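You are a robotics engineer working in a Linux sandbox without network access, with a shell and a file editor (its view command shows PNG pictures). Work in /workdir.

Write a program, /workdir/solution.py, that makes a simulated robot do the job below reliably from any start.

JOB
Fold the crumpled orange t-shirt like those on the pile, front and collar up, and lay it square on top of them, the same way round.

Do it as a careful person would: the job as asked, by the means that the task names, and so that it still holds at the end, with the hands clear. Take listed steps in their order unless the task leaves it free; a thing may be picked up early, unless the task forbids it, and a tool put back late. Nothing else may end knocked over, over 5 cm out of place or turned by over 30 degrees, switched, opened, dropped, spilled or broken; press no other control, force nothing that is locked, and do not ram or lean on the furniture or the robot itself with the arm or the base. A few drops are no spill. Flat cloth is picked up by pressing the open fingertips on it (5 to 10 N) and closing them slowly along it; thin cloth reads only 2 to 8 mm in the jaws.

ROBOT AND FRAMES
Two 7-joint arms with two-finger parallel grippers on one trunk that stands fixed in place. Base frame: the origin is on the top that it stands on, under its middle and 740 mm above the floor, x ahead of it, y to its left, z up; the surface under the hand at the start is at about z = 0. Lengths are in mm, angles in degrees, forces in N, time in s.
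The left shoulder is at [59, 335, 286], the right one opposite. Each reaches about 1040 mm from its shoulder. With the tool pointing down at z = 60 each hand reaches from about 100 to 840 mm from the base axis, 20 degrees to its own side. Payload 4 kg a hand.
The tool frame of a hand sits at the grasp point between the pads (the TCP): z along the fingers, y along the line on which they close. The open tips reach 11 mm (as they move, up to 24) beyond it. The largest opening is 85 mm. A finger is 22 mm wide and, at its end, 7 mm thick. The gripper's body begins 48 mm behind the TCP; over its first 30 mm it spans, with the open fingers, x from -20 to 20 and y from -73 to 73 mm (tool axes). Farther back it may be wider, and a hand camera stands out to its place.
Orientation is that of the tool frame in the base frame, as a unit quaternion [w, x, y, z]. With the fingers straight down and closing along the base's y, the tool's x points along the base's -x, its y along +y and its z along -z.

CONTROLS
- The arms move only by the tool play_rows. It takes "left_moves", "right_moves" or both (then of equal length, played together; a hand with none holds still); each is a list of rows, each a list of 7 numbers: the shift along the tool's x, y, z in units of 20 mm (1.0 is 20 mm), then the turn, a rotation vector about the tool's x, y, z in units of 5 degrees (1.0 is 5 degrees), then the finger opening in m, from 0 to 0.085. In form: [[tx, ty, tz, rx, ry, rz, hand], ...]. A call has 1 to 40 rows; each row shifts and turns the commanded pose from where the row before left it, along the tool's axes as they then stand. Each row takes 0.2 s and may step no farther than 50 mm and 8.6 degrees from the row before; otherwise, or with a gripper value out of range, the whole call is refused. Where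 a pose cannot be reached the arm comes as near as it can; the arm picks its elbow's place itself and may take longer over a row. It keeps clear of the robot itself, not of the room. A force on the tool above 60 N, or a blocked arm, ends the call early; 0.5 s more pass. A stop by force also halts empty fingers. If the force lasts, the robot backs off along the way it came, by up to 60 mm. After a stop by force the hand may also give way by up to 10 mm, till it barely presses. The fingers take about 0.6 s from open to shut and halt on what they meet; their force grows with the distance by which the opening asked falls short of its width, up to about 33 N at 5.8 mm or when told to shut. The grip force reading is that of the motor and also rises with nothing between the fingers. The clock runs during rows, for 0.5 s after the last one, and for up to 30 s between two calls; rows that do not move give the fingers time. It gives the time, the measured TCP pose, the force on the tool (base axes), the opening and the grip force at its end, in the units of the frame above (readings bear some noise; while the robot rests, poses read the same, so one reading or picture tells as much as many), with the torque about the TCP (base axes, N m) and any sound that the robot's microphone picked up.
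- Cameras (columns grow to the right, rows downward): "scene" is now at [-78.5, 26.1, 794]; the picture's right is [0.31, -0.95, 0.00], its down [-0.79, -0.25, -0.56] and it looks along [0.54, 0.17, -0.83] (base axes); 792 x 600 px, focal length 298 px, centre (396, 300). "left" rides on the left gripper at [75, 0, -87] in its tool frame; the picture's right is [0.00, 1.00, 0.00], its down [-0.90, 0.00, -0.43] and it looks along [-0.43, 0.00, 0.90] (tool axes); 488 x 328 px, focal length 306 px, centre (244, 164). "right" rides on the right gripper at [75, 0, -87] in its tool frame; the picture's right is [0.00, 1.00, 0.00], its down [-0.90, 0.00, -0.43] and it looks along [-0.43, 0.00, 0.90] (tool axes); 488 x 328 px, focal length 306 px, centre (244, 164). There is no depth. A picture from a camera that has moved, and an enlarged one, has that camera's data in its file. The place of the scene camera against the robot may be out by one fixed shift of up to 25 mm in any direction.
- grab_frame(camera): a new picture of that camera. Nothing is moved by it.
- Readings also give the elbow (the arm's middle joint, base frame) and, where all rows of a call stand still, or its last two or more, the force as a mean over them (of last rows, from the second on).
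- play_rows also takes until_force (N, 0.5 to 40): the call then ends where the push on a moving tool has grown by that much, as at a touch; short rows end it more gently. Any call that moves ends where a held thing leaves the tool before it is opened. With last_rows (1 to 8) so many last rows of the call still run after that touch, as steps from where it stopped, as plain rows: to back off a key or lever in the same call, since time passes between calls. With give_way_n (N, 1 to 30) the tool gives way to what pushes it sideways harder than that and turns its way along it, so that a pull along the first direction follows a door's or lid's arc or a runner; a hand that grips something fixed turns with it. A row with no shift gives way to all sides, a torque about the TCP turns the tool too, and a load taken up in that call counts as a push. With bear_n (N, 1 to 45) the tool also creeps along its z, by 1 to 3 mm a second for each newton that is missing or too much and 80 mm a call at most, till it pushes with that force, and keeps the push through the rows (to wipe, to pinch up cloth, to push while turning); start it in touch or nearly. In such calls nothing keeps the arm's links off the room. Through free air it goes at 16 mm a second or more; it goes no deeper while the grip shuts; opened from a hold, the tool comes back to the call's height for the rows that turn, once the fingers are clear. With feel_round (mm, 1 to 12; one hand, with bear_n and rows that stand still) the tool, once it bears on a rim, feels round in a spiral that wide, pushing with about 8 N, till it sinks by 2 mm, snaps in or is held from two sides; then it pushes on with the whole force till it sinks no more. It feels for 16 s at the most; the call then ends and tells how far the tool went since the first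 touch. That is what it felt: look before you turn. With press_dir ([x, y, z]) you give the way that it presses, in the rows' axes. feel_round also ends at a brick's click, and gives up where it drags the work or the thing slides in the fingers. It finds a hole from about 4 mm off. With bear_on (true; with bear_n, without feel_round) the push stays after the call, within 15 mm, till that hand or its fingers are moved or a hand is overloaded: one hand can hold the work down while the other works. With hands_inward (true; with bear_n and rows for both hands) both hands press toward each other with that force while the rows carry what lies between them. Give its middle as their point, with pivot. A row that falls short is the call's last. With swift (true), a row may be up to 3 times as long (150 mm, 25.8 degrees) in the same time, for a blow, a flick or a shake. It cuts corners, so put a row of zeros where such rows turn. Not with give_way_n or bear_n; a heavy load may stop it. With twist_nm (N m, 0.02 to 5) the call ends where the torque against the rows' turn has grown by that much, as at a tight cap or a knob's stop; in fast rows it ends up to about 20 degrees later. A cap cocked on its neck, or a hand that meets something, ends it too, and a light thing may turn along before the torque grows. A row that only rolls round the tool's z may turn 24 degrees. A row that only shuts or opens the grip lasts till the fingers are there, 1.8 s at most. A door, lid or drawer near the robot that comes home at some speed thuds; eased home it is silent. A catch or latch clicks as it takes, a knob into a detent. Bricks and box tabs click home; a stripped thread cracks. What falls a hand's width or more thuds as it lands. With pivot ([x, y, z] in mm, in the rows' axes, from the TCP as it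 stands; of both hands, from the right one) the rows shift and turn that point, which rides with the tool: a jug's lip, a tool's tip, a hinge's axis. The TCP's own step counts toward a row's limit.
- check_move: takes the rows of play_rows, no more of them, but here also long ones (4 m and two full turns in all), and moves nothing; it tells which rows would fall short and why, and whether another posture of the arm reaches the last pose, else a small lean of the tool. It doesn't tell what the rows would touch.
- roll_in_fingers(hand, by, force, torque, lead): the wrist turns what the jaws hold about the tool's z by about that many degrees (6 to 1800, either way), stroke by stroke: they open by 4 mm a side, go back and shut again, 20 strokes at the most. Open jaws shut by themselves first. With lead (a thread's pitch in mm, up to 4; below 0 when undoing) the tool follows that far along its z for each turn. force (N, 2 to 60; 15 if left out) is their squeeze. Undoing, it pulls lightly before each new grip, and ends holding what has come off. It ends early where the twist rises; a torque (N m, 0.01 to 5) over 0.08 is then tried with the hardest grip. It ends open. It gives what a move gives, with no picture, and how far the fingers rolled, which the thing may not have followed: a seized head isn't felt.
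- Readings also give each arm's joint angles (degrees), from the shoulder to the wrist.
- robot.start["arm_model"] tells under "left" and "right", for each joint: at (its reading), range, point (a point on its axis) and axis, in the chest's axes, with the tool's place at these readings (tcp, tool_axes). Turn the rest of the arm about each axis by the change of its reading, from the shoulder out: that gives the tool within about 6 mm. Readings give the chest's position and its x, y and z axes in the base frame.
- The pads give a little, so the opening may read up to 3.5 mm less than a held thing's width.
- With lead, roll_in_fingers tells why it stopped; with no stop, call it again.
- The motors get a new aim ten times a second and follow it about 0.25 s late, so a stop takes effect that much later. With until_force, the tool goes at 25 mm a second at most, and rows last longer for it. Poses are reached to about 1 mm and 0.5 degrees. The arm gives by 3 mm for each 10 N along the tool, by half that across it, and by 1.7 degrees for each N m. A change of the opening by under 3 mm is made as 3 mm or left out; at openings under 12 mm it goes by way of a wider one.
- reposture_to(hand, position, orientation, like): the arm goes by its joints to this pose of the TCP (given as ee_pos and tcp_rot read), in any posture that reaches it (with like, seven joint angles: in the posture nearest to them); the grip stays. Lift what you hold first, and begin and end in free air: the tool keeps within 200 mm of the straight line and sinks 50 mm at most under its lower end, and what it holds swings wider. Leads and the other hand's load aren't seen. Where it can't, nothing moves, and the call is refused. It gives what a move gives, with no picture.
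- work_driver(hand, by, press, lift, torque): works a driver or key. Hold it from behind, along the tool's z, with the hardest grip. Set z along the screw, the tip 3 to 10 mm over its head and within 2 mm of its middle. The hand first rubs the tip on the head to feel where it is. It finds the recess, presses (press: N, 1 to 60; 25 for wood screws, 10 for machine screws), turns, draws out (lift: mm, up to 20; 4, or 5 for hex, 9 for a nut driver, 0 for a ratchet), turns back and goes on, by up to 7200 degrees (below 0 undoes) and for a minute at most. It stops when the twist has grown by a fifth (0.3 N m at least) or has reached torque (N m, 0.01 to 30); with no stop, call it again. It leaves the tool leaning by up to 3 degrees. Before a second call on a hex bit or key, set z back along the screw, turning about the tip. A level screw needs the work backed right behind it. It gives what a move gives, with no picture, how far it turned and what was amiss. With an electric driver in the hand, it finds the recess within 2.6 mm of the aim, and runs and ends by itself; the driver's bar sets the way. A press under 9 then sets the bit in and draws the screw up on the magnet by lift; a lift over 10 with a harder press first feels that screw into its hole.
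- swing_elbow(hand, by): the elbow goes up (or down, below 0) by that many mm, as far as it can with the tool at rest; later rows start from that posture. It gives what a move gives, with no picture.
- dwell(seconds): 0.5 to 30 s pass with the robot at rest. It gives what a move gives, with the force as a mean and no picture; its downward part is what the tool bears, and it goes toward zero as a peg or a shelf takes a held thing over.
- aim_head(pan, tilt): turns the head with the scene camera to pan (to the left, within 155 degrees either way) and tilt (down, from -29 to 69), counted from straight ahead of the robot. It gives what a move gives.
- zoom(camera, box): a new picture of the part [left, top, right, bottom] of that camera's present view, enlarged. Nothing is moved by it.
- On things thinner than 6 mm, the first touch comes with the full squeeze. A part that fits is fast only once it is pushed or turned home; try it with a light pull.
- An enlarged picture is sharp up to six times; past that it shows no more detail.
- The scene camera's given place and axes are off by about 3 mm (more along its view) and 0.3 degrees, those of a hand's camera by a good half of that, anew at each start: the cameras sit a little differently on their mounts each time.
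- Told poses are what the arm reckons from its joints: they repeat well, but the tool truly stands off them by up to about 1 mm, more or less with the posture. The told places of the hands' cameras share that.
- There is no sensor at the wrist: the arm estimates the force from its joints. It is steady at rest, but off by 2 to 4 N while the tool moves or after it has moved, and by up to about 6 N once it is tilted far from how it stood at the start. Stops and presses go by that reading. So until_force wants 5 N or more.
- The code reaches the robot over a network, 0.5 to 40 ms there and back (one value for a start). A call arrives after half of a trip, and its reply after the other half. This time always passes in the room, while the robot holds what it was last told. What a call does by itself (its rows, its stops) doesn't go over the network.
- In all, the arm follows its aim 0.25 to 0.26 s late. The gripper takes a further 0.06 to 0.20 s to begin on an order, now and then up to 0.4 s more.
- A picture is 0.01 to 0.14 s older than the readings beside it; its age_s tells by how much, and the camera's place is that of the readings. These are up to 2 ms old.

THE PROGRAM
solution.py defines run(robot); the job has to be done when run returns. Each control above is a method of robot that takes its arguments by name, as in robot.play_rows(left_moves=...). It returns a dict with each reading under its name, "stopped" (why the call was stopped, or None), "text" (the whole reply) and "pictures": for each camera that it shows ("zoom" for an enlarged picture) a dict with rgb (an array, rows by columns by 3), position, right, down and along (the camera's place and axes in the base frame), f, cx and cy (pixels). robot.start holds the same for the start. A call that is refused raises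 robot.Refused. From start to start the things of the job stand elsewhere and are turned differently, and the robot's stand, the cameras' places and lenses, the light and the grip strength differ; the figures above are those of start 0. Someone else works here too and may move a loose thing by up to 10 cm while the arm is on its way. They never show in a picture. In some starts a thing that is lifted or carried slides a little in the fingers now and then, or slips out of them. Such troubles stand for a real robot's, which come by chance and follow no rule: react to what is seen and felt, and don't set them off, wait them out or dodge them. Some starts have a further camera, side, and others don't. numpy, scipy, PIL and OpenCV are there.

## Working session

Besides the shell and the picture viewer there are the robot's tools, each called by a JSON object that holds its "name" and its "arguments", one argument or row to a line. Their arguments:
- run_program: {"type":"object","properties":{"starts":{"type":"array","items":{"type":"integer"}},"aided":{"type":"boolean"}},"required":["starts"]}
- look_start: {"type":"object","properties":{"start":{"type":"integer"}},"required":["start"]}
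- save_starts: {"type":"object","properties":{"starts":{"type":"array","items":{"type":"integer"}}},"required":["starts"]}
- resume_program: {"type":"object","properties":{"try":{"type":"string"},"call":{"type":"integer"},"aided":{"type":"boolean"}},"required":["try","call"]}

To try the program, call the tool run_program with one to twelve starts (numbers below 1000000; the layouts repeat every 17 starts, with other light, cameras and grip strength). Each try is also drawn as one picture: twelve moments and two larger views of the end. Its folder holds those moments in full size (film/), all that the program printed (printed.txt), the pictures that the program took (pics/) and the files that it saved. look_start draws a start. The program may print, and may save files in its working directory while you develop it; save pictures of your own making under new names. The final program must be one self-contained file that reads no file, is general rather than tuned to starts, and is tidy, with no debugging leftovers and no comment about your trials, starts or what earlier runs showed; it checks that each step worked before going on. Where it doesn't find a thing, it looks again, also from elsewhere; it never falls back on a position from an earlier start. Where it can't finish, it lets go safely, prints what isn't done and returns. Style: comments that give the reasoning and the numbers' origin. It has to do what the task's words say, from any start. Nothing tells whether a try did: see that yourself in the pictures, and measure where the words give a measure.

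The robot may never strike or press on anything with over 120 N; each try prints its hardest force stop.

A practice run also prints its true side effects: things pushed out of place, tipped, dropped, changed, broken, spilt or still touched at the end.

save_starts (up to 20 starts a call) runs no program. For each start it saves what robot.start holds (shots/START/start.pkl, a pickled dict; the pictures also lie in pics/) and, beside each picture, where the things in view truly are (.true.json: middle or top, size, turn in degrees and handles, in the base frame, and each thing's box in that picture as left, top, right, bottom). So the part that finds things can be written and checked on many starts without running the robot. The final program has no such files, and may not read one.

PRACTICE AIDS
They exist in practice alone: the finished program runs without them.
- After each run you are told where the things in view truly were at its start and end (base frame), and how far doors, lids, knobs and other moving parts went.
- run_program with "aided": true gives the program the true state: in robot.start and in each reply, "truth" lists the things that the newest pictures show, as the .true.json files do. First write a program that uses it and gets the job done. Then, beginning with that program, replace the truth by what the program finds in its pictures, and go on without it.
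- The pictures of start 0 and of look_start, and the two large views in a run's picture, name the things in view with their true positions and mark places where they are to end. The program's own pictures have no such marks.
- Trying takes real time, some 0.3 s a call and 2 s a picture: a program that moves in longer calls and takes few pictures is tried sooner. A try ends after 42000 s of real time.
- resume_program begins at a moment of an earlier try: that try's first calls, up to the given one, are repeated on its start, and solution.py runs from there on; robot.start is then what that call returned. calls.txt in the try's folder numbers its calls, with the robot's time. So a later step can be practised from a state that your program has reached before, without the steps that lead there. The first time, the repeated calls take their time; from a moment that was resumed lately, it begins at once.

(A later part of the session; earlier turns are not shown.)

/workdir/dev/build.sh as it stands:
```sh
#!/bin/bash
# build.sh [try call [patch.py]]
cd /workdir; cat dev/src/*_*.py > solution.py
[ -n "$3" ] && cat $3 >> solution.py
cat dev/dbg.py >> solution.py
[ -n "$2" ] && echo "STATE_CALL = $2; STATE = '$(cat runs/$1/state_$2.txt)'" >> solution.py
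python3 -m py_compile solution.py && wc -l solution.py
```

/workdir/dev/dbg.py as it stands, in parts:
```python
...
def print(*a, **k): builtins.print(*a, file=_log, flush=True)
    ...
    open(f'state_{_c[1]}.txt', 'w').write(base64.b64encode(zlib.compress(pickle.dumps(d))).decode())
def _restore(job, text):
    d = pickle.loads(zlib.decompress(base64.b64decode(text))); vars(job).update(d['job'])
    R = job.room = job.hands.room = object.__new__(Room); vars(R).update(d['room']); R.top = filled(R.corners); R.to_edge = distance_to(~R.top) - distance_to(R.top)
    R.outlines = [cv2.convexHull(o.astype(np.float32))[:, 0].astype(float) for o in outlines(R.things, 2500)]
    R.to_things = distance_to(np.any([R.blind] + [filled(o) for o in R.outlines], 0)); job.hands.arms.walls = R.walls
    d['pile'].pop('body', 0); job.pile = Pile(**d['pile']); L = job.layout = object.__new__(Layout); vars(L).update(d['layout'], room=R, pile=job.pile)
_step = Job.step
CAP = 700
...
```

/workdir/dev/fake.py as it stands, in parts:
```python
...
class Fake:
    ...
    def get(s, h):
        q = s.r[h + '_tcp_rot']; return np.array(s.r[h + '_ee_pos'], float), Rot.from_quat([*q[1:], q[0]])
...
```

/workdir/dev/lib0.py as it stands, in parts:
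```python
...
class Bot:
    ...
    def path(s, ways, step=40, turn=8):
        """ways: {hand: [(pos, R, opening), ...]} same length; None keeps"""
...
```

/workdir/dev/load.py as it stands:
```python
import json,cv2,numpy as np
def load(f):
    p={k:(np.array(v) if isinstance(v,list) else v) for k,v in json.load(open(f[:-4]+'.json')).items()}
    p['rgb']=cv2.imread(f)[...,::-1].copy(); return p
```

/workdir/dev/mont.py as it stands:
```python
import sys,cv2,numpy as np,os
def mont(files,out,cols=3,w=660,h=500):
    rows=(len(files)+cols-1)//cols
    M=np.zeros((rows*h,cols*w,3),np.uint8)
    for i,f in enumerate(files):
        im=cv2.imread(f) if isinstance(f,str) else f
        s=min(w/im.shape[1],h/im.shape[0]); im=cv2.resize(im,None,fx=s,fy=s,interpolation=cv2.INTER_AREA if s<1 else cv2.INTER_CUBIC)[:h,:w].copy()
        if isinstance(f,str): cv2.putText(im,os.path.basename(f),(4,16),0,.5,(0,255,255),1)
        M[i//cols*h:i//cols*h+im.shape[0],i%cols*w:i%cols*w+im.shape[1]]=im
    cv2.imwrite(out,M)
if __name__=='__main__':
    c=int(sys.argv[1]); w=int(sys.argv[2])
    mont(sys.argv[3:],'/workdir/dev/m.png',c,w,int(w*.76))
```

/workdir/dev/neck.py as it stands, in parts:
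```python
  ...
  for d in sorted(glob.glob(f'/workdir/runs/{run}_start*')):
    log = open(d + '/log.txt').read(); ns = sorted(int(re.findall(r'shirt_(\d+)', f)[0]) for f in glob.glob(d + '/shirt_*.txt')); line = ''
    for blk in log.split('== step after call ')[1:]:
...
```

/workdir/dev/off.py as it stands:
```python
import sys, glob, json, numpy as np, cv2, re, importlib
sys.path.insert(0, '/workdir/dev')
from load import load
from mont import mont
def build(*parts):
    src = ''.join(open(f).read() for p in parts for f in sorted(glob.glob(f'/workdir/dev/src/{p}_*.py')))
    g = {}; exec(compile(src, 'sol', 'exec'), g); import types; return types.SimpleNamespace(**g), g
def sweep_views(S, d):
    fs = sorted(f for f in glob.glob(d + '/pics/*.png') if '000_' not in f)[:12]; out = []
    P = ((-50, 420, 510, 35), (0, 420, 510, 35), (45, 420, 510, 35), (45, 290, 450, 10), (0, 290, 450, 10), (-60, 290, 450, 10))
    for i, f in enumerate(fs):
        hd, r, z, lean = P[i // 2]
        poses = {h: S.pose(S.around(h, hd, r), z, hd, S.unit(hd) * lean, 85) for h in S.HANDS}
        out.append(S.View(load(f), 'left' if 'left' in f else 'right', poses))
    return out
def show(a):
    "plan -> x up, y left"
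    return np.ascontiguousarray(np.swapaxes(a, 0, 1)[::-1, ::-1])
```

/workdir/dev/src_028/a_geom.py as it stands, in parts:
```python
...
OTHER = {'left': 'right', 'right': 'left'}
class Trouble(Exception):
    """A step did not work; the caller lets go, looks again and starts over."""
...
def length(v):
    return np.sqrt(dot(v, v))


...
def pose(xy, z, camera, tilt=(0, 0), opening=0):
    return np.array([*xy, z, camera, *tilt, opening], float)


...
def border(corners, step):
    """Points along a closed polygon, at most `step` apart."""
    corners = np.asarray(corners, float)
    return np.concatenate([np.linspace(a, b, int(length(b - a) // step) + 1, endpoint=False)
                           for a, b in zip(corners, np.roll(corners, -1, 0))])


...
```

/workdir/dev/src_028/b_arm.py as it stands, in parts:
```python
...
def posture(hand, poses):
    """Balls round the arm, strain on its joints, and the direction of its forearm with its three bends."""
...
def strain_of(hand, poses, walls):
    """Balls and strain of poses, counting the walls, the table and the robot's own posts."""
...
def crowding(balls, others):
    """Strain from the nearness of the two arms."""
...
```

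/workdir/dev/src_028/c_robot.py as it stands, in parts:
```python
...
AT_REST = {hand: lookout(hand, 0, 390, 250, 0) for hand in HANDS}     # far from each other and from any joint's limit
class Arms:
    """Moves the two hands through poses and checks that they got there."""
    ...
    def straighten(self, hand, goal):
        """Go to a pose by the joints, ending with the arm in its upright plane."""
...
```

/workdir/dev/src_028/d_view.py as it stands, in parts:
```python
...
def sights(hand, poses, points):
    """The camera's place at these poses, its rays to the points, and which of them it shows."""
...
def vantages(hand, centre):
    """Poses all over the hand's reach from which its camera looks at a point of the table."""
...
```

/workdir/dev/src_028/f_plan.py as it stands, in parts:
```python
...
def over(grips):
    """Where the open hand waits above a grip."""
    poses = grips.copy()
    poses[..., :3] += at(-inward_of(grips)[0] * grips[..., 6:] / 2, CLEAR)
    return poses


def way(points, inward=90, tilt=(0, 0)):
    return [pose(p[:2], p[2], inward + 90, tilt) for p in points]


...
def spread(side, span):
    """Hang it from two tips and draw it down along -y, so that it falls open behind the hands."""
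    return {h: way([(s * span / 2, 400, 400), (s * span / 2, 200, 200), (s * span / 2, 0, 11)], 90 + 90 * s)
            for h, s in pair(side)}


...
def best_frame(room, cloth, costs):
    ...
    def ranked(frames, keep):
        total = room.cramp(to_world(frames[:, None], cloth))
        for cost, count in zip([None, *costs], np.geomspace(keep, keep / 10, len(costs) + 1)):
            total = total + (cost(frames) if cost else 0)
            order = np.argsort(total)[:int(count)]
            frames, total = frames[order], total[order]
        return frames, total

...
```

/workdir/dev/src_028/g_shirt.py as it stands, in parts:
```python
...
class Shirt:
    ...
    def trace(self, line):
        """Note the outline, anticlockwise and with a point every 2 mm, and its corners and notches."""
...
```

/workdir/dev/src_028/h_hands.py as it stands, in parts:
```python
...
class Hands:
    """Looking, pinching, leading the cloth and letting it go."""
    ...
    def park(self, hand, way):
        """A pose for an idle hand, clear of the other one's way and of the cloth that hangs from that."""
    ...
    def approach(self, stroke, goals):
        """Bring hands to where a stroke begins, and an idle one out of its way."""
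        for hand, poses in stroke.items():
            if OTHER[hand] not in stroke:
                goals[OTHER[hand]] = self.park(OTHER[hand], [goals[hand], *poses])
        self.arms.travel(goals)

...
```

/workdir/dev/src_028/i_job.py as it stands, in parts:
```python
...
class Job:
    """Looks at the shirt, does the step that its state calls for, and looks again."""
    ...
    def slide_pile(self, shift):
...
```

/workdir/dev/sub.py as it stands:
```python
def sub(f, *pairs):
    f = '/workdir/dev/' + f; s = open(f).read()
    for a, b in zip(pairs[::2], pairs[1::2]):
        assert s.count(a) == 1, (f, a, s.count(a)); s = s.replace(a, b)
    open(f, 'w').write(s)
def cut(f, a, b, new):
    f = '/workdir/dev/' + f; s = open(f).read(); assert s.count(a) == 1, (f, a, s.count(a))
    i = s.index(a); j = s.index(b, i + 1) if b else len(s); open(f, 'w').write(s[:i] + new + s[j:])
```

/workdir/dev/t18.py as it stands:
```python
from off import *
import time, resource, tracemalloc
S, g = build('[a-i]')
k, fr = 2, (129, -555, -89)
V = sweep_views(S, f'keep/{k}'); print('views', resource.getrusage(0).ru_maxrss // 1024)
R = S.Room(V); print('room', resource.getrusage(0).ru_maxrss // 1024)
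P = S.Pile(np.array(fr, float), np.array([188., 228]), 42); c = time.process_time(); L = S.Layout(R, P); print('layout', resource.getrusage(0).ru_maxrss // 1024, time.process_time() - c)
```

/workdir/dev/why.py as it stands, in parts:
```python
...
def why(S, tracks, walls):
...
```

{"name": "run_program", "arguments": {
  "starts": [104],
  "aided": true
}}

```text
start 104: the program crashed; ended at 46 s after 24 calls; force stops 0; side effects: none; picture: runs/029_start104/film.png
truly, at the start (base frame, mm): small t-shirt middle [160.0, -136.0, 24.0], its own corners (two of the hem, then the upper outer ends) [[168.0, -70.0, 1.0], [81.0, -137.0, 1.0], [210.0, -177.0, 1.0], [107.0, -122.0, 11.0]], the middle of its top edge [200.0, -129.0, 2.0], 22% lying open; folded small t-shirt middle [129.0, -555.0, 31.0], turned -89.0 degrees; folded small t-shirt middle [128.0, -563.0, 10.0], turned -91.0 degrees
truly, at the end (base frame, mm): small t-shirt middle [160.0, -136.0, 24.0], its own corners (two of the hem, then the upper outer ends) [[168.0, -70.0, 1.0], [81.0, -137.0, 1.0], [210.0, -177.0, 1.0], [107.0, -122.0, 11.0]], the middle of its top edge [200.0, -129.0, 2.0], 22% lying open; shallow wash basket middle [458.0, 340.0, 28.0], turned -82.0 degrees
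Traceback (most recent call last):
  File "solution.py", line 1853, in run
    try: _run(Spy(robot))
         ~~~~^^^^^^^^^^^^
  File "solution.py", line 1761, in run
    job.slide_pile(np.array([0, 160.]))
    ~~~~~~~~~~~~~~^^^^^^^^^^^^^^^^^^^^^
  File "solution.py", line 1632, in slide_pile
    self.hands.push(before, shift)
    ~~~~~~~~~~~~~~~^^^^^^^^^^^^^^^
  File "solution.py", line 1482, in push
    self.approach({hand: poses}, {hand: changed(poses[0], z=poses[0, 2] + CLEAR)})
    ~~~~~~~~~~~~~^^^^^^^^^^^^^^^^^^^^^^^^^^^^^^^^^^^^^^^^^^^^^^^^^^^^^^^^^^^^^^^^^
  File "solution.py", line 1325, in approach
    self.arms.travel(goals)
    ~~~~~~~~~~~~~~~~^^^^^^^
  File "solution.py", line 402, in travel
    return self.travel(goals, False)
           ~~~~~~~~~~~^^^^^^^^^^^^^^
  File "solution.py", line 404, in travel
    raise Trouble('no free way for the hands')
<run_path>.Trouble: no free way for the hands
```

```bash
cd /workdir/dev; python3 - <<'EOF'
import sys; sys.path.insert(0, '/workdir/dev')
from sub import *
cut('e13.py', "    H.park = lambda hand, way: pose((-40", None, """    def park(hand, way):
        others = np.concatenate(np.linspace(way[:-1], way[1:], 5)); pts = np.linspace(way[1], way[2], 5)
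        poses = vantages(hand, pts[:, :2].mean(0)); balls, strain = strain_of(hand, poses, job.room.walls)
        eye, rays, shown = sights(hand, poses, pts[:, :3])
        near = crowding(balls[:, None], posture(OTHER[hand], others)[0]).max(1)
        return poses[np.argmin(3 * strain + 3 * near + 10 * (~shown).mean(1) + length(rays).mean(1) / 200)]
    H.park = park
    job.slide_pile(np.array([0, 160.]))
    job.slide_pile(np.array([0, -160.]))
""")
sub('src/f_plan.py', """            total = total + (cost(frames) if cost else 0)
""", """            if cost:                               # in portions, which keeps the arrays small
                total = total + np.concatenate([cost(some) for some in np.array_split(frames, len(frames) // 150 + 1)])
""")
EOF
python3 t18.py; ./build.sh "" "" dev/e13.py
```

```text
views 116
room 178
layout 253 16.623471363999997
1862 solution.py
```

{"name": "run_program", "arguments": {
  "starts": [104],
  "aided": true
}}

```text
start 104: the program ran to its end; ended at 87 s after 80 calls; force stops 0; side effects: none; picture: runs/030_start104/film.png
truly, at the start (base frame, mm): small t-shirt middle [160.0, -136.0, 24.0], its own corners (two of the hem, then the upper outer ends) [[168.0, -70.0, 1.0], [81.0, -137.0, 1.0], [210.0, -177.0, 1.0], [107.0, -122.0, 11.0]], the middle of its top edge [200.0, -129.0, 2.0], 22% lying open; folded small t-shirt middle [129.0, -555.0, 31.0], turned -89.0 degrees; folded small t-shirt middle [128.0, -563.0, 10.0], turned -91.0 degrees
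truly, at the end (base frame, mm): small t-shirt middle [160.0, -136.0, 24.0], its own corners (two of the hem, then the upper outer ends) [[168.0, -70.0, 1.0], [81.0, -137.0, 1.0], [210.0, -177.0, 1.0], [107.0, -122.0, 11.0]], the middle of its top edge [200.0, -129.0, 2.0], 22% lying open; folded small t-shirt middle [134.0, -571.0, 31.0], turned -73.0 degrees; folded small t-shirt middle [139.0, -572.0, 10.0], turned -75.0 degrees
```

```bash
cd /workdir/dev; grep -E "POSE|thing.*folded|slow" ../runs/030_start104/log.txt | sed "s/'name': 'folded small t-shirt', //; s/'size'[^]]*], //; s/\[[0-9]*s t=.*| //" | cut -c1-150; python3 - <<'EOF'
from off import *
fs = sorted(glob.glob('/workdir/runs/030_start104/pics/*.png')); zs = [i for i, f in enumerate(fs) if 'zoom' in f]
mont([cv2.imread(fs[i + d]) for i in (zs[0], zs[2], zs[4], zs[-1]) for d in (-2, -1, 0)], 'm.png', 3, 560, 376)
EOF
```

```text
   thing {'centre': [129.0, -555.0, 31.0], 'yaw': -89.0, 'tilt': 0, 'foot_top_z': [21.0, 42.0]}
   thing {'centre': [128.0, -563.0, 10.0], 'yaw': -91.0, 'tilt': 0, 'foot_top_z': [-2.0, 22.0]}
#24 [102,-587,236] F[1,-3,-2] o60.1 g0 q[-65,9,6,114,9,72,-3]
#26 [-24,-566,126] F[1,0,2] o35.3 g0 q[-131,24,-23,122,7,53,105]
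#28 [-24,-566,32] F[1,0,1] o35.3 g0 q[-113,36,0,127,-4,35,119]
#29 [21,-565,32] F[0,-1,-1] o35.3 g0 q[-106,35,-2,130,-7,32,114]
POSE [  24. -559.   10.    3.    9.   15.   36.] aim [  25. -558.   10.    2.    9.   15.   36.]
   thing {'centre': [154.0, -558.0, 10.0], 'yaw': -90.0, 'tilt': 0, 'foot_top_z': [-2.0, 22.0]}
   thing {'centre': [153.0, -551.0, 31.0], 'yaw': -87.0, 'tilt': 0, 'foot_top_z': [21.0, 42.0]}
#33 [55,-562,33] F[0,-2,1] o35.3 g0 q[-102,34,-3,131,-9,30,109]
POSE [  58. -556.   11.    2.    8.   15.   36.] aim [  59. -557.   10.    2.    9.   15.   36.]
   thing {'centre': [188.0, -550.0, 10.0], 'yaw': -88.0, 'tilt': 0, 'foot_top_z': [-2.0, 22.0]}
   thing {'centre': [186.0, -545.0, 31.0], 'yaw': -85.0, 'tilt': 0, 'foot_top_z': [21.0, 42.0]}
#37 [90,-562,33] F[0,0,-1] o35.3 g0 q[-96,34,-4,132,-11,29,105]
POSE [  93. -556.   11.    2.    9.   15.   36.] aim [  93. -555.   11.    2.    9.   15.   36.]
   thing {'centre': [221.0, -541.0, 10.0], 'yaw': -84.0, 'tilt': 0, 'foot_top_z': [-2.0, 22.0]}
   thing {'centre': [219.0, -538.0, 31.0], 'yaw': -82.0, 'tilt': 0, 'foot_top_z': [21.0, 42.0]}
#41 [124,-560,33] F[-2,1,-1] o35.3 g0 q[-92,34,-6,132,-13,28,101]
POSE [ 127. -554.   11.    3.    9.   15.   36.] aim [ 127. -554.   11.    2.    9.   15.   36.]
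   thing {'centre': [253.0, -531.0, 10.0], 'yaw': -81.0, 'tilt': 0, 'foot_top_z': [-2.0, 22.0]}
   thing {'centre': [250.0, -529.0, 31.0], 'yaw': -79.0, 'tilt': 0, 'foot_top_z': [21.0, 42.0]}
#45 [156,-559,34] F[-4,0,7] o35.6 g1 q[-86,34,-7,132,-15,28,96]
POSE [ 160. -553.   12.    2.    9.   15.   36.] aim [ 161. -553.   11.    2.    9.   15.   36.]
   thing {'centre': [283.0, -523.0, 10.0], 'yaw': -78.0, 'tilt': 0, 'foot_top_z': [-2.0, 22.0]}
   thing {'centre': [282.0, -522.0, 31.0], 'yaw': -76.0, 'tilt': 0, 'foot_top_z': [21.0, 42.0]}
#49 [137,-559,31] F[1,-1,-3] o35.3 g0 q[-90,35,-7,132,-14,28,99]
#50 [135,-559,118] F[0,-2,0] o35.3 g0 q[-89,20,-5,128,-11,46,95]
#51 [304,-569,421] F[-1,-1,0] o85.3 g0 q[-73,9,-18,79,-12,100,100]
#53 [371,-535,267] F[-1,-1,1] o72.4 g0 q[-46,14,-12,98,-2,71,-28]
#55 [430,-486,123] F[1,-1,1] o61.2 g0 q[-11,31,11,104,0,53,-143]
#56 [430,-485,27] F[-1,0,-1] o61.2 g0 q[-12,41,10,108,-2,39,-143]
#57 [386,-497,28] F[1,0,1] o61.2 g0 q[-15,39,10,115,-1,34,-140]
POSE [ 383. -498.    9. -165.   -9.   -2.   60.] aim [ 383. -498.    9. -165.   -9.   -2.   60.]
   thing {'centre': [264.0, -529.0, 31.0], 'yaw': -75.0, 'tilt': 0, 'foot_top_z': [21.0, 42.0]}
   thing {'centre': [268.0, -530.0, 10.0], 'yaw': -77.0, 'tilt': 0, 'foot_top_z': [-2.0, 22.0]}
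#61 [353,-506,28] F[0,-2,0] o60.1 g0 q[-19,37,10,120,-1,30,-137]
POSE [ 350. -507.    9. -165.   -9.   -2.   60.] aim [ 350. -507.    9. -165.   -9.   -2.   60.]
   thing {'centre': [231.0, -542.0, 31.0], 'yaw': -74.0, 'tilt': 0, 'foot_top_z': [21.0, 42.0]}
   thing {'centre': [237.0, -543.0, 10.0], 'yaw': -76.0, 'tilt': 0, 'foot_top_z': [-2.0, 22.0]}
#65 [320,-516,27] F[1,0,-2] o60.5 g0 q[-22,36,10,125,2,26,-135]
POSE [ 317. -517.    8. -165.   -9.   -3.   60.] aim [ 317. -516.    9. -165.   -9.   -2.   60.]
   thing {'centre': [199.0, -553.0, 31.0], 'yaw': -73.0, 'tilt': 0, 'foot_top_z': [21.0, 42.0]}
   thing {'centre': [204.0, -555.0, 10.0], 'yaw': -75.0, 'tilt': 0, 'foot_top_z': [-2.0, 22.0]}
#69 [287,-524,28] F[2,1,-1] o60.5 g0 q[-25,34,11,129,2,24,-132]
POSE [ 284. -525.    9. -165.   -9.   -2.   60.] aim [ 285. -525.    9. -165.   -9.   -2.   60.]
   thing {'centre': [166.0, -562.0, 31.0], 'yaw': -73.0, 'tilt': 0, 'foot_top_z': [21.0, 42.0]}
   thing {'centre': [171.0, -563.0, 10.0], 'yaw': -75.0, 'tilt': 0, 'foot_top_z': [-2.0, 22.0]}
#73 [255,-534,28] F[1,-1,1] o60.5 g0 q[-30,33,12,133,3,20,-128]
POSE [ 252. -535.    9. -165.   -9.   -2.   60.] aim [ 252. -535.    9. -165.   -9.   -2.   60.]
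   thing {'centre': [134.0, -571.0, 31.0], 'yaw': -73.0, 'tilt': 0, 'foot_top_z': [21.0, 42.0]}
   thing {'centre': [139.0, -572.0, 10.0], 'yaw': -75.0, 'tilt': 0, 'foot_top_z': [-2.0, 22.0]}
#77 [276,-528,27] F[1,-2,-2] o60.5 g0 q[-26,34,12,130,2,22,-130]
#78 [275,-529,114] F[0,0,-2] o60.1 g0 q[-26,20,12,126,5,40,-131]
#79 [161,-658,340] F[2,-2,-2] o85.3 g0 q[-47,17,22,85,7,95,-94]
```

View /workdir/dev/m.png

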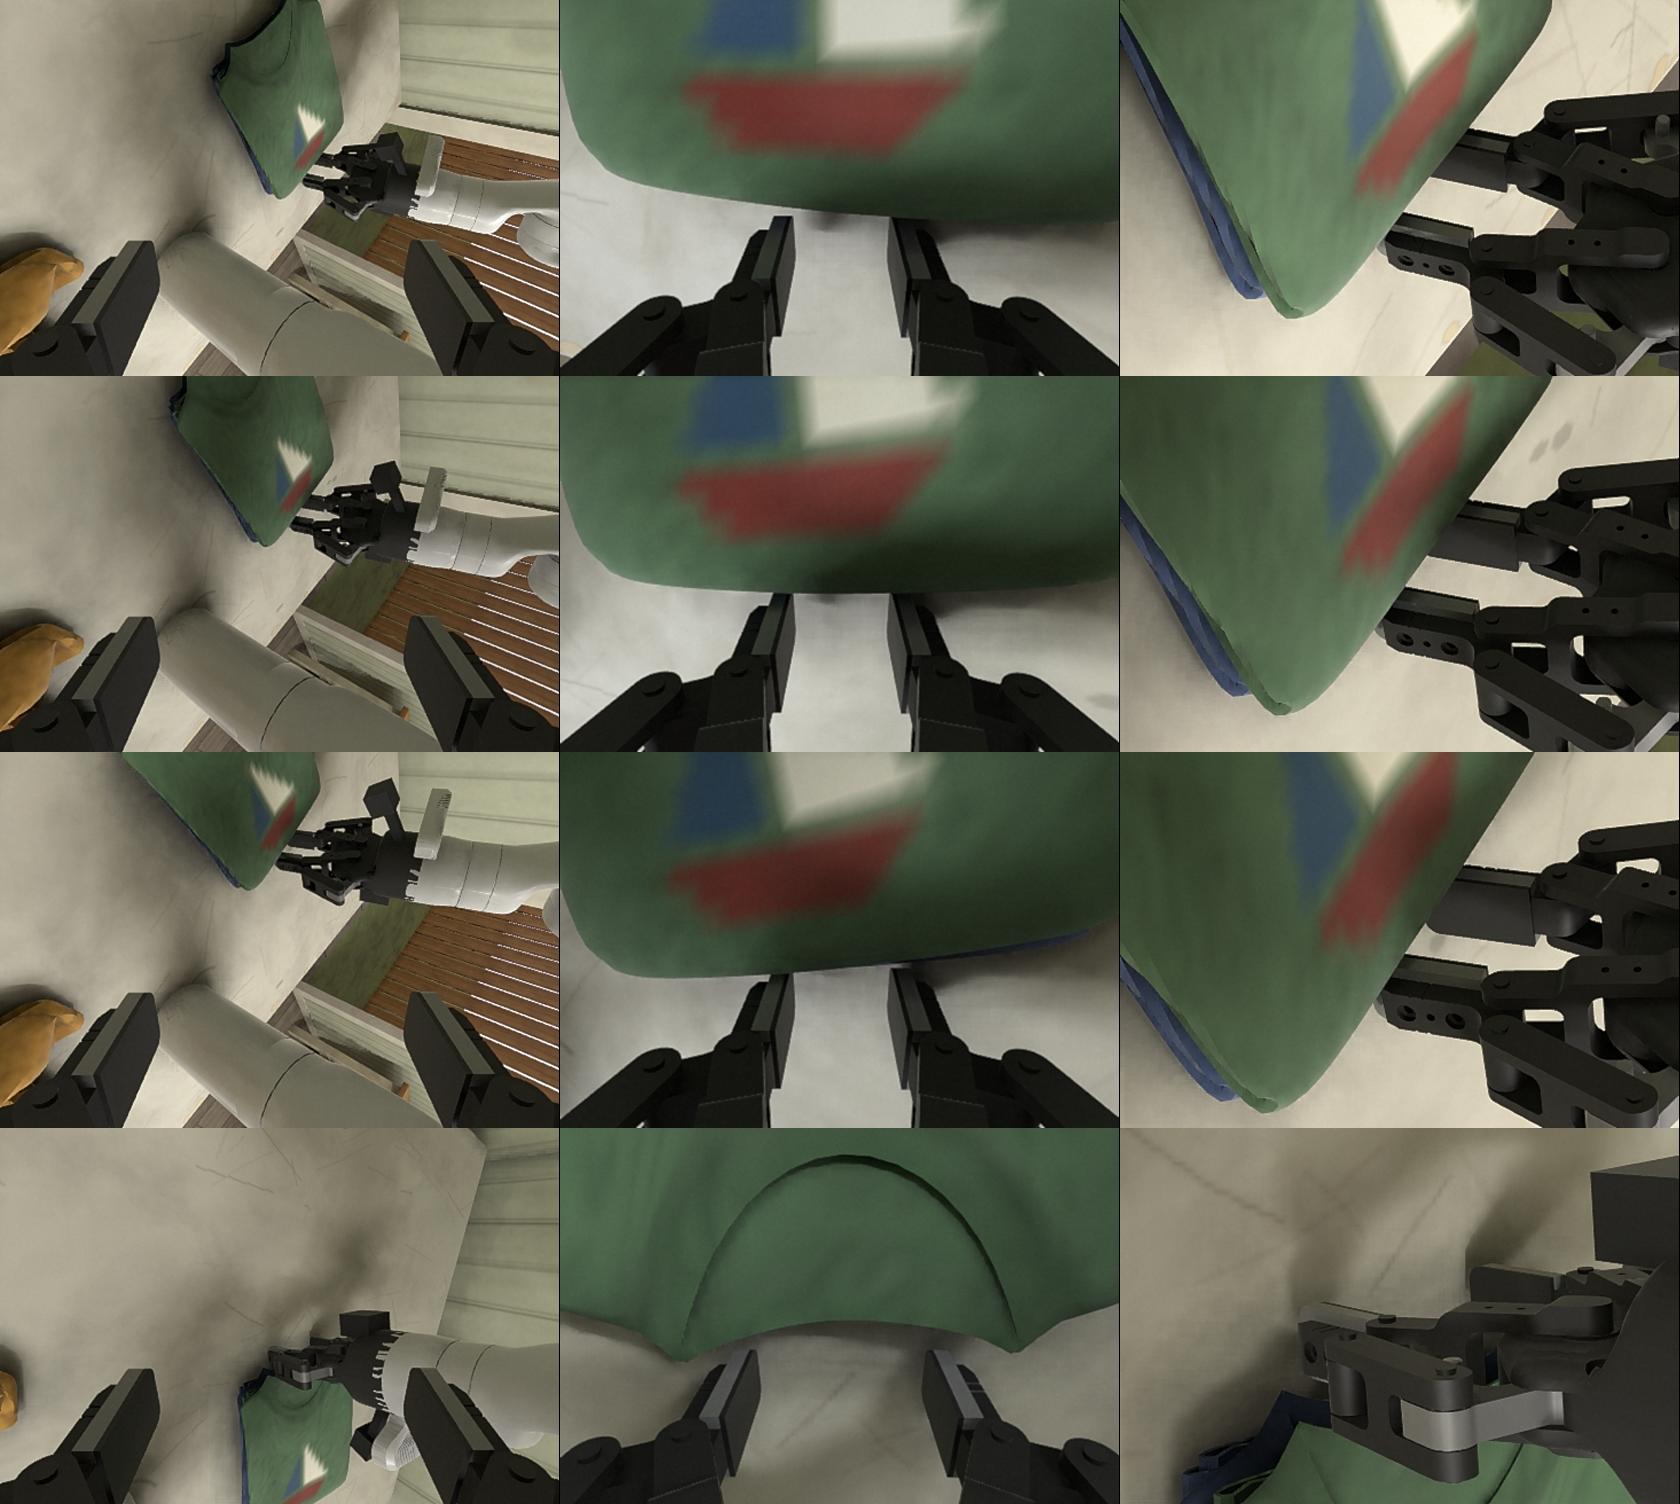

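```bash
cd /workdir/dev; cat why.py; cat t17.py; cat fake.py; grep -B6 "Trying again" ../runs/028_start94/log.txt | grep -E "^#[0-9]+ \[|^--|Trying|^==" | cut -c1-220
```

```text
import numpy as np
def why(S, tracks, walls):
    out = []
    B = {h: S.strain_of(h, np.atleast_2d(t), walls) for h, t in tracks.items()}
    for h, t in tracks.items():
        t = np.atleast_2d(t); i = B[h][1].argmax(); p = t[i]
        balls, s0, (fore, bends) = S.posture(h, p); x, y, z = S.tool_axes(p); line = balls[5] - S.SHOULDER[h]
        roll = np.degrees(np.arctan2(fore @ y, fore @ x))
        wall = min([(off - balls[:, :2] @ n - S.BALLS - S.STRAY).min() for n, off in walls] + [999])
        out.append(f"{h} row {i}/{len(t)} {p} strain {B[h][1][i]:.1f} (joints {s0:.1f}) reach {S.length(line):.0f} radius {S.length(line[:2]):.0f} bends {bends} roll {roll:.0f} up {z[2]-fore[2]:.2f} wall {wall:.0f}")
    if len(tracks) == 2:
        c = S.crowding(B['left'][0], B['right'][0]); out.append(f'crowd {c.max():.1f} at {c.argmax()}')
    return '\n      '.join(out)
"""recovery with one hand, on the kinematic robot"""
import sys; src = open('t8.py').read().replace("S.run(robot);", """
slip = sys.argv[-1]; carry = S.Hands.carry; n = [0]
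def c2(self, goals):
    carry(self, goals); n[0] += len(goals) == 2
    if len(goals) == 2 and n[0] in (2, 5): robot.r[slip + '_opening'] = 0; self.check_hold()
S.Hands.carry = c2; rec = S.Job.recover
def r2(job):
    rec(job); print('recovered', job.done, worst, notes()); W['shirt'] = S.to_world(job.frame, np.array([(0, -20), (70, 120), (80, 300), (-50, 370), (-80, 220), (-50, 80)]))
S.Job.recover = r2
S.run(robot);""")
exec(src)
"""kinematic stand-in for the robot, with the least-norm IK that the simulator uses"""
import numpy as np, pickle, inspect
from scipy.spatial.transform import Rotation as Rot
from kin import Arm
H = ('left', 'right')
def seg(a, b, n): return np.linspace(a, b, n)
class Fake:
    class Refused(Exception): pass
    def __init__(s, k, walls=()):
        s.start = pickle.load(open(f'/workdir/shots/{k}/start.pkl', 'rb')); s.r = {a: b for a, b in s.start.items() if a not in ('pictures', 'arm_model')}; s.hook = None
        s.A = {h: Arm(s.start, h) for h in H}; s.q = {h: np.array(s.start[h + '_joint angles'], float) for h in H}; s.walls = walls; s.notes = []; s.repost = 0; s.P = {}
        for h in H: s.put(h, *s.get(h))
    def get(s, h):
        q = s.r[h + '_tcp_rot']; return np.array(s.r[h + '_ee_pos'], float), Rot.from_quat([*q[1:], q[0]])
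    def put(s, h, p, R):
        s.q[h], e, a, P = s.A[h].ik(p, R.as_matrix(), s.q[h], it=4, pull=0)
        if e > 3: s.q[h], e, a, P = s.A[h].ik(p, R.as_matrix(), s.q[h], it=20, pull=0)
        z = R.as_matrix()[:, 2]; w = p - 310 * z
        s.P[h] = np.r_[seg(P[1], P[3], 6)[2:], seg(P[3], w, 5)[1:], seg(w, p - 95 * z, 4)[1:]]
        q = R.as_quat(); s.r = dict(s.r); s.r[h + '_ee_pos'] = p.tolist(); s.r[h + '_tcp_rot'] = [q[3], *q[:3]]
        s.r[h + '_joint angles'] = s.q[h].tolist(); s.r[h + '_elbow'] = P[3].tolist(); return e
    def play_rows(s, **k):
        n = len(k.get('left_moves') or k['right_moves']); assert n <= 40; wall = arm = lim = 999; err = 0
        for i in range(n):
            for h in H:
                if h + '_moves' not in k: continue
                r = np.array(k[h + '_moves'][i]); p, R = s.get(h)
                if np.linalg.norm(r[:3]) * 20 > 50 or np.linalg.norm(r[3:6]) * 5 > 8.6: raise s.Refused(f'row too long {r}')
                err = max(err, s.put(h, p + R.apply(r[:3] * 20), R * Rot.from_rotvec(r[3:6] * 5, degrees=True))); s.r[h + '_opening'] = max(r[6] * 1000, 2.); s.r[h + '_finger_force'] = 33.
                L = s.A[h].lim; m = np.minimum(s.q[h] - L[:, 0], L[:, 1] - s.q[h])
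                if m.min() < lim: lim, which = m.min(), f'{h[0]}{m.argmin() + 1}'
                for nrm, off in s.walls: wall = min(wall, off - (s.P[h][:, :2] @ nrm).max() - 48)
            arm = min(arm, np.linalg.norm(s.P['left'][:, None] - s.P['right'], axis=-1).min() - 92)
            if 'until_force' in k and n > 12 and len(k) == 2 and p[2] < 66: s.r['stopped'] = 'touch'; break
        else: s.r['stopped'] = None
        who = [x.function for x in inspect.stack(0)[1:8] if x.function not in ('play', 'move', 'travel', '<lambda>')][0]
        s.notes.append((who, wall, arm, lim, which, err)); s.r['t'] = round(s.r['t'] + n * .2 + .5, 1); return s.r
    def reposture_to(s, hand, position, orientation, like):
        s.q[hand] = np.array(like); s.put(hand, np.array(position), Rot.from_quat([*orientation[1:], orientation[0]])); s.r['t'] += 3; s.repost += 1
        assert abs(s.q[hand] - like).max() < 6, (s.q[hand], like); return s.r
    def dwell(s, seconds): s.r = dict(s.r); s.r['t'] += seconds; return s.r
    def grab_frame(s, camera):
        p, R = s.get(camera); M = R.as_matrix()
        pic = dict(position=p + M @ [75, 0, -87], right=M[:, 1], down=M @ [-.9017, 0, -.4323], along=M @ [-.4323, 0, .9017], f=306., cx=244., cy=164., rgb=np.zeros((328, 488, 3), 'u1'))
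        if s.hook: pic['rgb'] = s.hook(pic)
        return dict(s.r, pictures={camera: pic})
#91 [1132s t=218.7 cpu0.0] look_at14  [268,-98,501] F[1,1,-1] o84.8 g0 q[50,15,-22,57,7,94,-5] | [331,-318,337] F[-1,1,2] o84.8 g0 q[-55,18,-27,103,-28,95,127]
#92 [1134s t=220.5 cpu0.0] straighten0  [268,-98,501] F[1,1,-1] o84.8 g0 q[50,15,-22,57,7,94,-5] | [331,-318,336] F[-1,1,3] o84.8 g0 q[-35,16,-1,104,-32,99,134]
-- do ['spread'] t=220.5 rating 9.6
#94 [1137s t=224.6 cpu0.5] approach14  [450,329,260] F[0,-1,0] o85.2 g0 q[4,14,6,99,-2,67,2] | [450,-330,262] F[-2,2,1] o84.8 g0 q[4,14,5,99,-1,67,1]
Trying again: no free way for the hands
--
== step after call 96 things [(array([418., 390.]), 721), (array([  50., -504.]), 395)] ['tip', 'spread', 'spread']
#97 [1141s t=229.9 cpu0.0] look_at11  [368,-35,422] F[2,1,-1] o84.8 g0 q[38,16,-17,69,5,85,-4] | [428,-154,339] F[-2,1,1] o84.8 g0 q[-11,16,-14,94,-33,80,78]
-- do ['spread'] t=229.9 rating 10.2
#99 [1145s t=233.9 cpu0.5] approach11  [450,328,261] F[1,-1,-1] o84.8 g0 q[6,14,8,99,-2,67,2] | [450,-329,260] F[-2,1,0] o84.8 g0 q[3,14,4,100,-1,67,1]
Trying again: no free way for the hands
--
== step after call 101 things [(array([406., 390.]), 722), (array([  50., -504.]), 395)] ['tip', 'spread', 'spread']
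#102 [1148s t=239.2 cpu0.1] look_at11  [365,-36,420] F[1,0,-1] o84.8 g0 q[40,16,-15,69,5,86,-4] | [428,-153,339] F[-3,1,2] o84.8 g0 q[-12,16,-14,93,-33,80,78]
-- do ['spread'] t=239.2 rating 10.6
#104 [1151s t=242.6 cpu0.6] approach11  [448,330,259] F[0,1,0] o84.8 g0 q[4,14,6,100,-2,66,2] | [451,-329,260] F[-2,2,1] o84.8 g0 q[2,14,4,100,-1,66,2]
Trying again: no free way for the hands
--
#163 [2140s t=377.4 cpu0.2] look_at1  [199,-52,580] F[0,0,-1] o85.2 g0 q[58,6,-22,53,11,102,-5] | [330,-305,337] F[-2,1,2] o85.2 g0 q[-50,17,-20,105,-31,96,133]
-- do ['spread'] t=377.4 rating 8.1
#166 [2176s t=382.2 cpu0.7] approach14  [449,330,262] F[0,0,0] o85.2 g0 q[9,14,11,100,-3,67,3] | [449,-331,260] F[-2,1,0] o85.2 g0 q[-8,14,-10,99,2,67,-2]
Trying again: no free way for the hands
--
#175 [2250s t=392.6 cpu0.2] look_at1  [198,-52,580] F[0,1,-1] o85.2 g0 q[61,5,-19,54,12,102,-5] | [416,-125,341] F[-2,3,1] o85.2 g0 q[0,17,-21,85,-14,83,12]
-- do ['spread'] t=392.6 rating 8.2
#178 [2282s t=396.9 cpu0.9] approach13  [446,333,260] F[0,-1,-2] o85.2 g0 q[11,14,15,100,-4,67,4] | [450,-330,261] F[-2,2,1] o85.2 g0 q[-6,14,-8,99,2,66,-2]
Trying again: no free way for the hands
--
-- do ['hem'] t=406.9 rating 14.3
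-- do ['hem'] t=406.9 rating 27.6
-- do ['hem'] t=406.9 rating 14.3
#190 [2391s t=411.9 cpu0.9] approach13  [448,330,260] F[0,-1,-1] o85.2 g0 q[15,14,20,100,-5,67,6] | [450,-329,261] F[-2,2,0] o85.2 g0 q[-4,14,-6,99,2,67,-2]
Trying again: no free way for the hands
```

```bash
cd /workdir/dev; cat > t19.py <<'EOF'
"""t19.py run start call: replay the decision at a logged step on the kinematic robot"""
from off import *
from fake import Fake
from why import why
import zlib, base64, pickle
S, g = build('[a-i]'); np.set_printoptions(precision=0, suppress=True, linewidth=250)
dbg = open('dbg.py').read(); g.update(zlib=zlib, base64=base64, pickle=pickle); exec(dbg[dbg.index('def _restore'):dbg.index('_step = Job')], g)
d = f'/workdir/runs/{sys.argv[1]}_start{sys.argv[2]}'
plan = S.Arms.plan
def pl(self, *a, **kw):
    r = plan(self, *a, **kw); print('plan', round(r[1], 1), why(S, {h: r[0].get(h, self.pose[h]) for h in S.HANDS}, self.walls) if 9 < r[1] < 60 else ''); return r
S.Arms.plan = pl
def pinch(self, shirt, stroke, heap):
    print({h: p[0] for h, p in stroke.items()}); self.approach(stroke, {h: S.over(p[0]) for h, p in stroke.items()}); raise S.Trouble('ok')
S.Hands.pinch = pinch
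for c in sys.argv[3:]:
    job = S.Job(Fake(int(sys.argv[2]) % 17)); g['_restore'](job, open(f'{d}/state_{c}.txt').read())
    for h in S.HANDS: job.hands.arms.straighten(h, S.AT_REST[h])
    n = min(n for n in (int(re.findall(r'shirt_(\d+)', f)[0]) for f in glob.glob(d + '/shirt_*.txt')) if n > int(c))
    sh = object.__new__(S.Shirt); sh.trace(S.border(np.loadtxt(f'{d}/shirt_{n}.txt').reshape(-1, 2), 2))
    try: job.spread(sh)
    except S.Trouble as e: print(e)
EOF
python3 t19.py 028 94 96 | cut -c1-200 | head -24
```

```text
{'left': array([254., -38.,   2., 346.,   0.,   2.,  39.]), 'right': array([558., -67.,   2., 129.,  12., -18.,  39.])}
plan 18.5 left row 0/19 [450. 309. 243.  -1.   0.   0.  83.] strain 0.0 (joints 0.0) reach 480 radius 390 bends [ 14. 100.  66.] roll 3 up -0.59 wall 59
      right row 18/19 [573. -55.  98. 129.  12. -18.  39.] strain 18.5 (joints 0.0) reach 596 radius 583 bends [48. 73. 64.] roll 77 up -0.41 wall 1
      crowd 2.6 at 18
plan 18.5 left row 6/17 [338. 191. 245.  -6.  -8.   1.  66.] strain 0.0 (joints 0.0) reach 452 radius 353 bends [  9. 106.  73.] roll 17 up -0.57 wall 154
      right row 16/17 [573. -55.  98. 129.  12. -18.  39.] strain 18.5 (joints 0.0) reach 596 radius 583 bends [48. 73. 64.] roll 77 up -0.41 wall 1
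      crowd 2.6 at 16
plan 161.1 
plan 18.5 left row 0/29 [450. 286. 235.  -1.   0.   0.  80.] strain 0.0 (joints 0.0) reach 477 radius 392 bends [ 15. 101.  64.] roll 5 up -0.57 wall 59
      right row 28/29 [573. -55.  98. 129.  12. -18.  39.] strain 18.5 (joints 0.0) reach 596 radius 583 bends [48. 73. 64.] roll 77 up -0.41 wall 1
      crowd 2.6 at 28
plan 18.5 left row 3/27 [337. 189. 244.  -6.  -8.   1.  66.] strain 0.0 (joints 0.0) reach 452 radius 353 bends [  9. 106.  72.] roll 18 up -0.57 wall 155
      right row 26/27 [573. -55.  98. 129.  12. -18.  39.] strain 18.5 (joints 0.0) reach 596 radius 583 bends [48. 73. 64.] roll 77 up -0.41 wall 1
      crowd 2.6 at 26
plan 164.2 
plan 18.5 left row 0/29 [450. 330. 250.  -0.   0.   0.  85.] strain 0.0 (joints 0.0) reach 483 radius 390 bends [14. 99. 67.] roll -0 up -0.61 wall 59
      right row 28/29 [573. -55.  98. 129.  12. -18.  39.] strain 18.5 (joints 0.0) reach 596 radius 583 bends [48. 73. 64.] roll 77 up -0.41 wall 1
      crowd 2.6 at 28
plan 18.5 left row 21/29 [326. 173. 238.  -7.  -8.   1.  63.] strain 0.0 (joints 0.0) reach 446 radius 350 bends [  9. 107.  71.] roll 20 up -0.55 wall 166
      right row 28/29 [573. -55.  98. 129.  12. -18.  39.] strain 18.5 (joints 0.0) reach 596 radius 583 bends [48. 73. 64.] roll 77 up -0.41 wall 1
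      crowd 2.6 at 28
plan 161.2 
plan 0.0 
plan 18.5 left row 0/19 [450. 309. 243.  -1.   0.   0.  83.] strain 0.0 (joints 0.0) reach 480 radius 390 bends [ 14. 100.  66.] roll 3 up -0.59 wall 59
```

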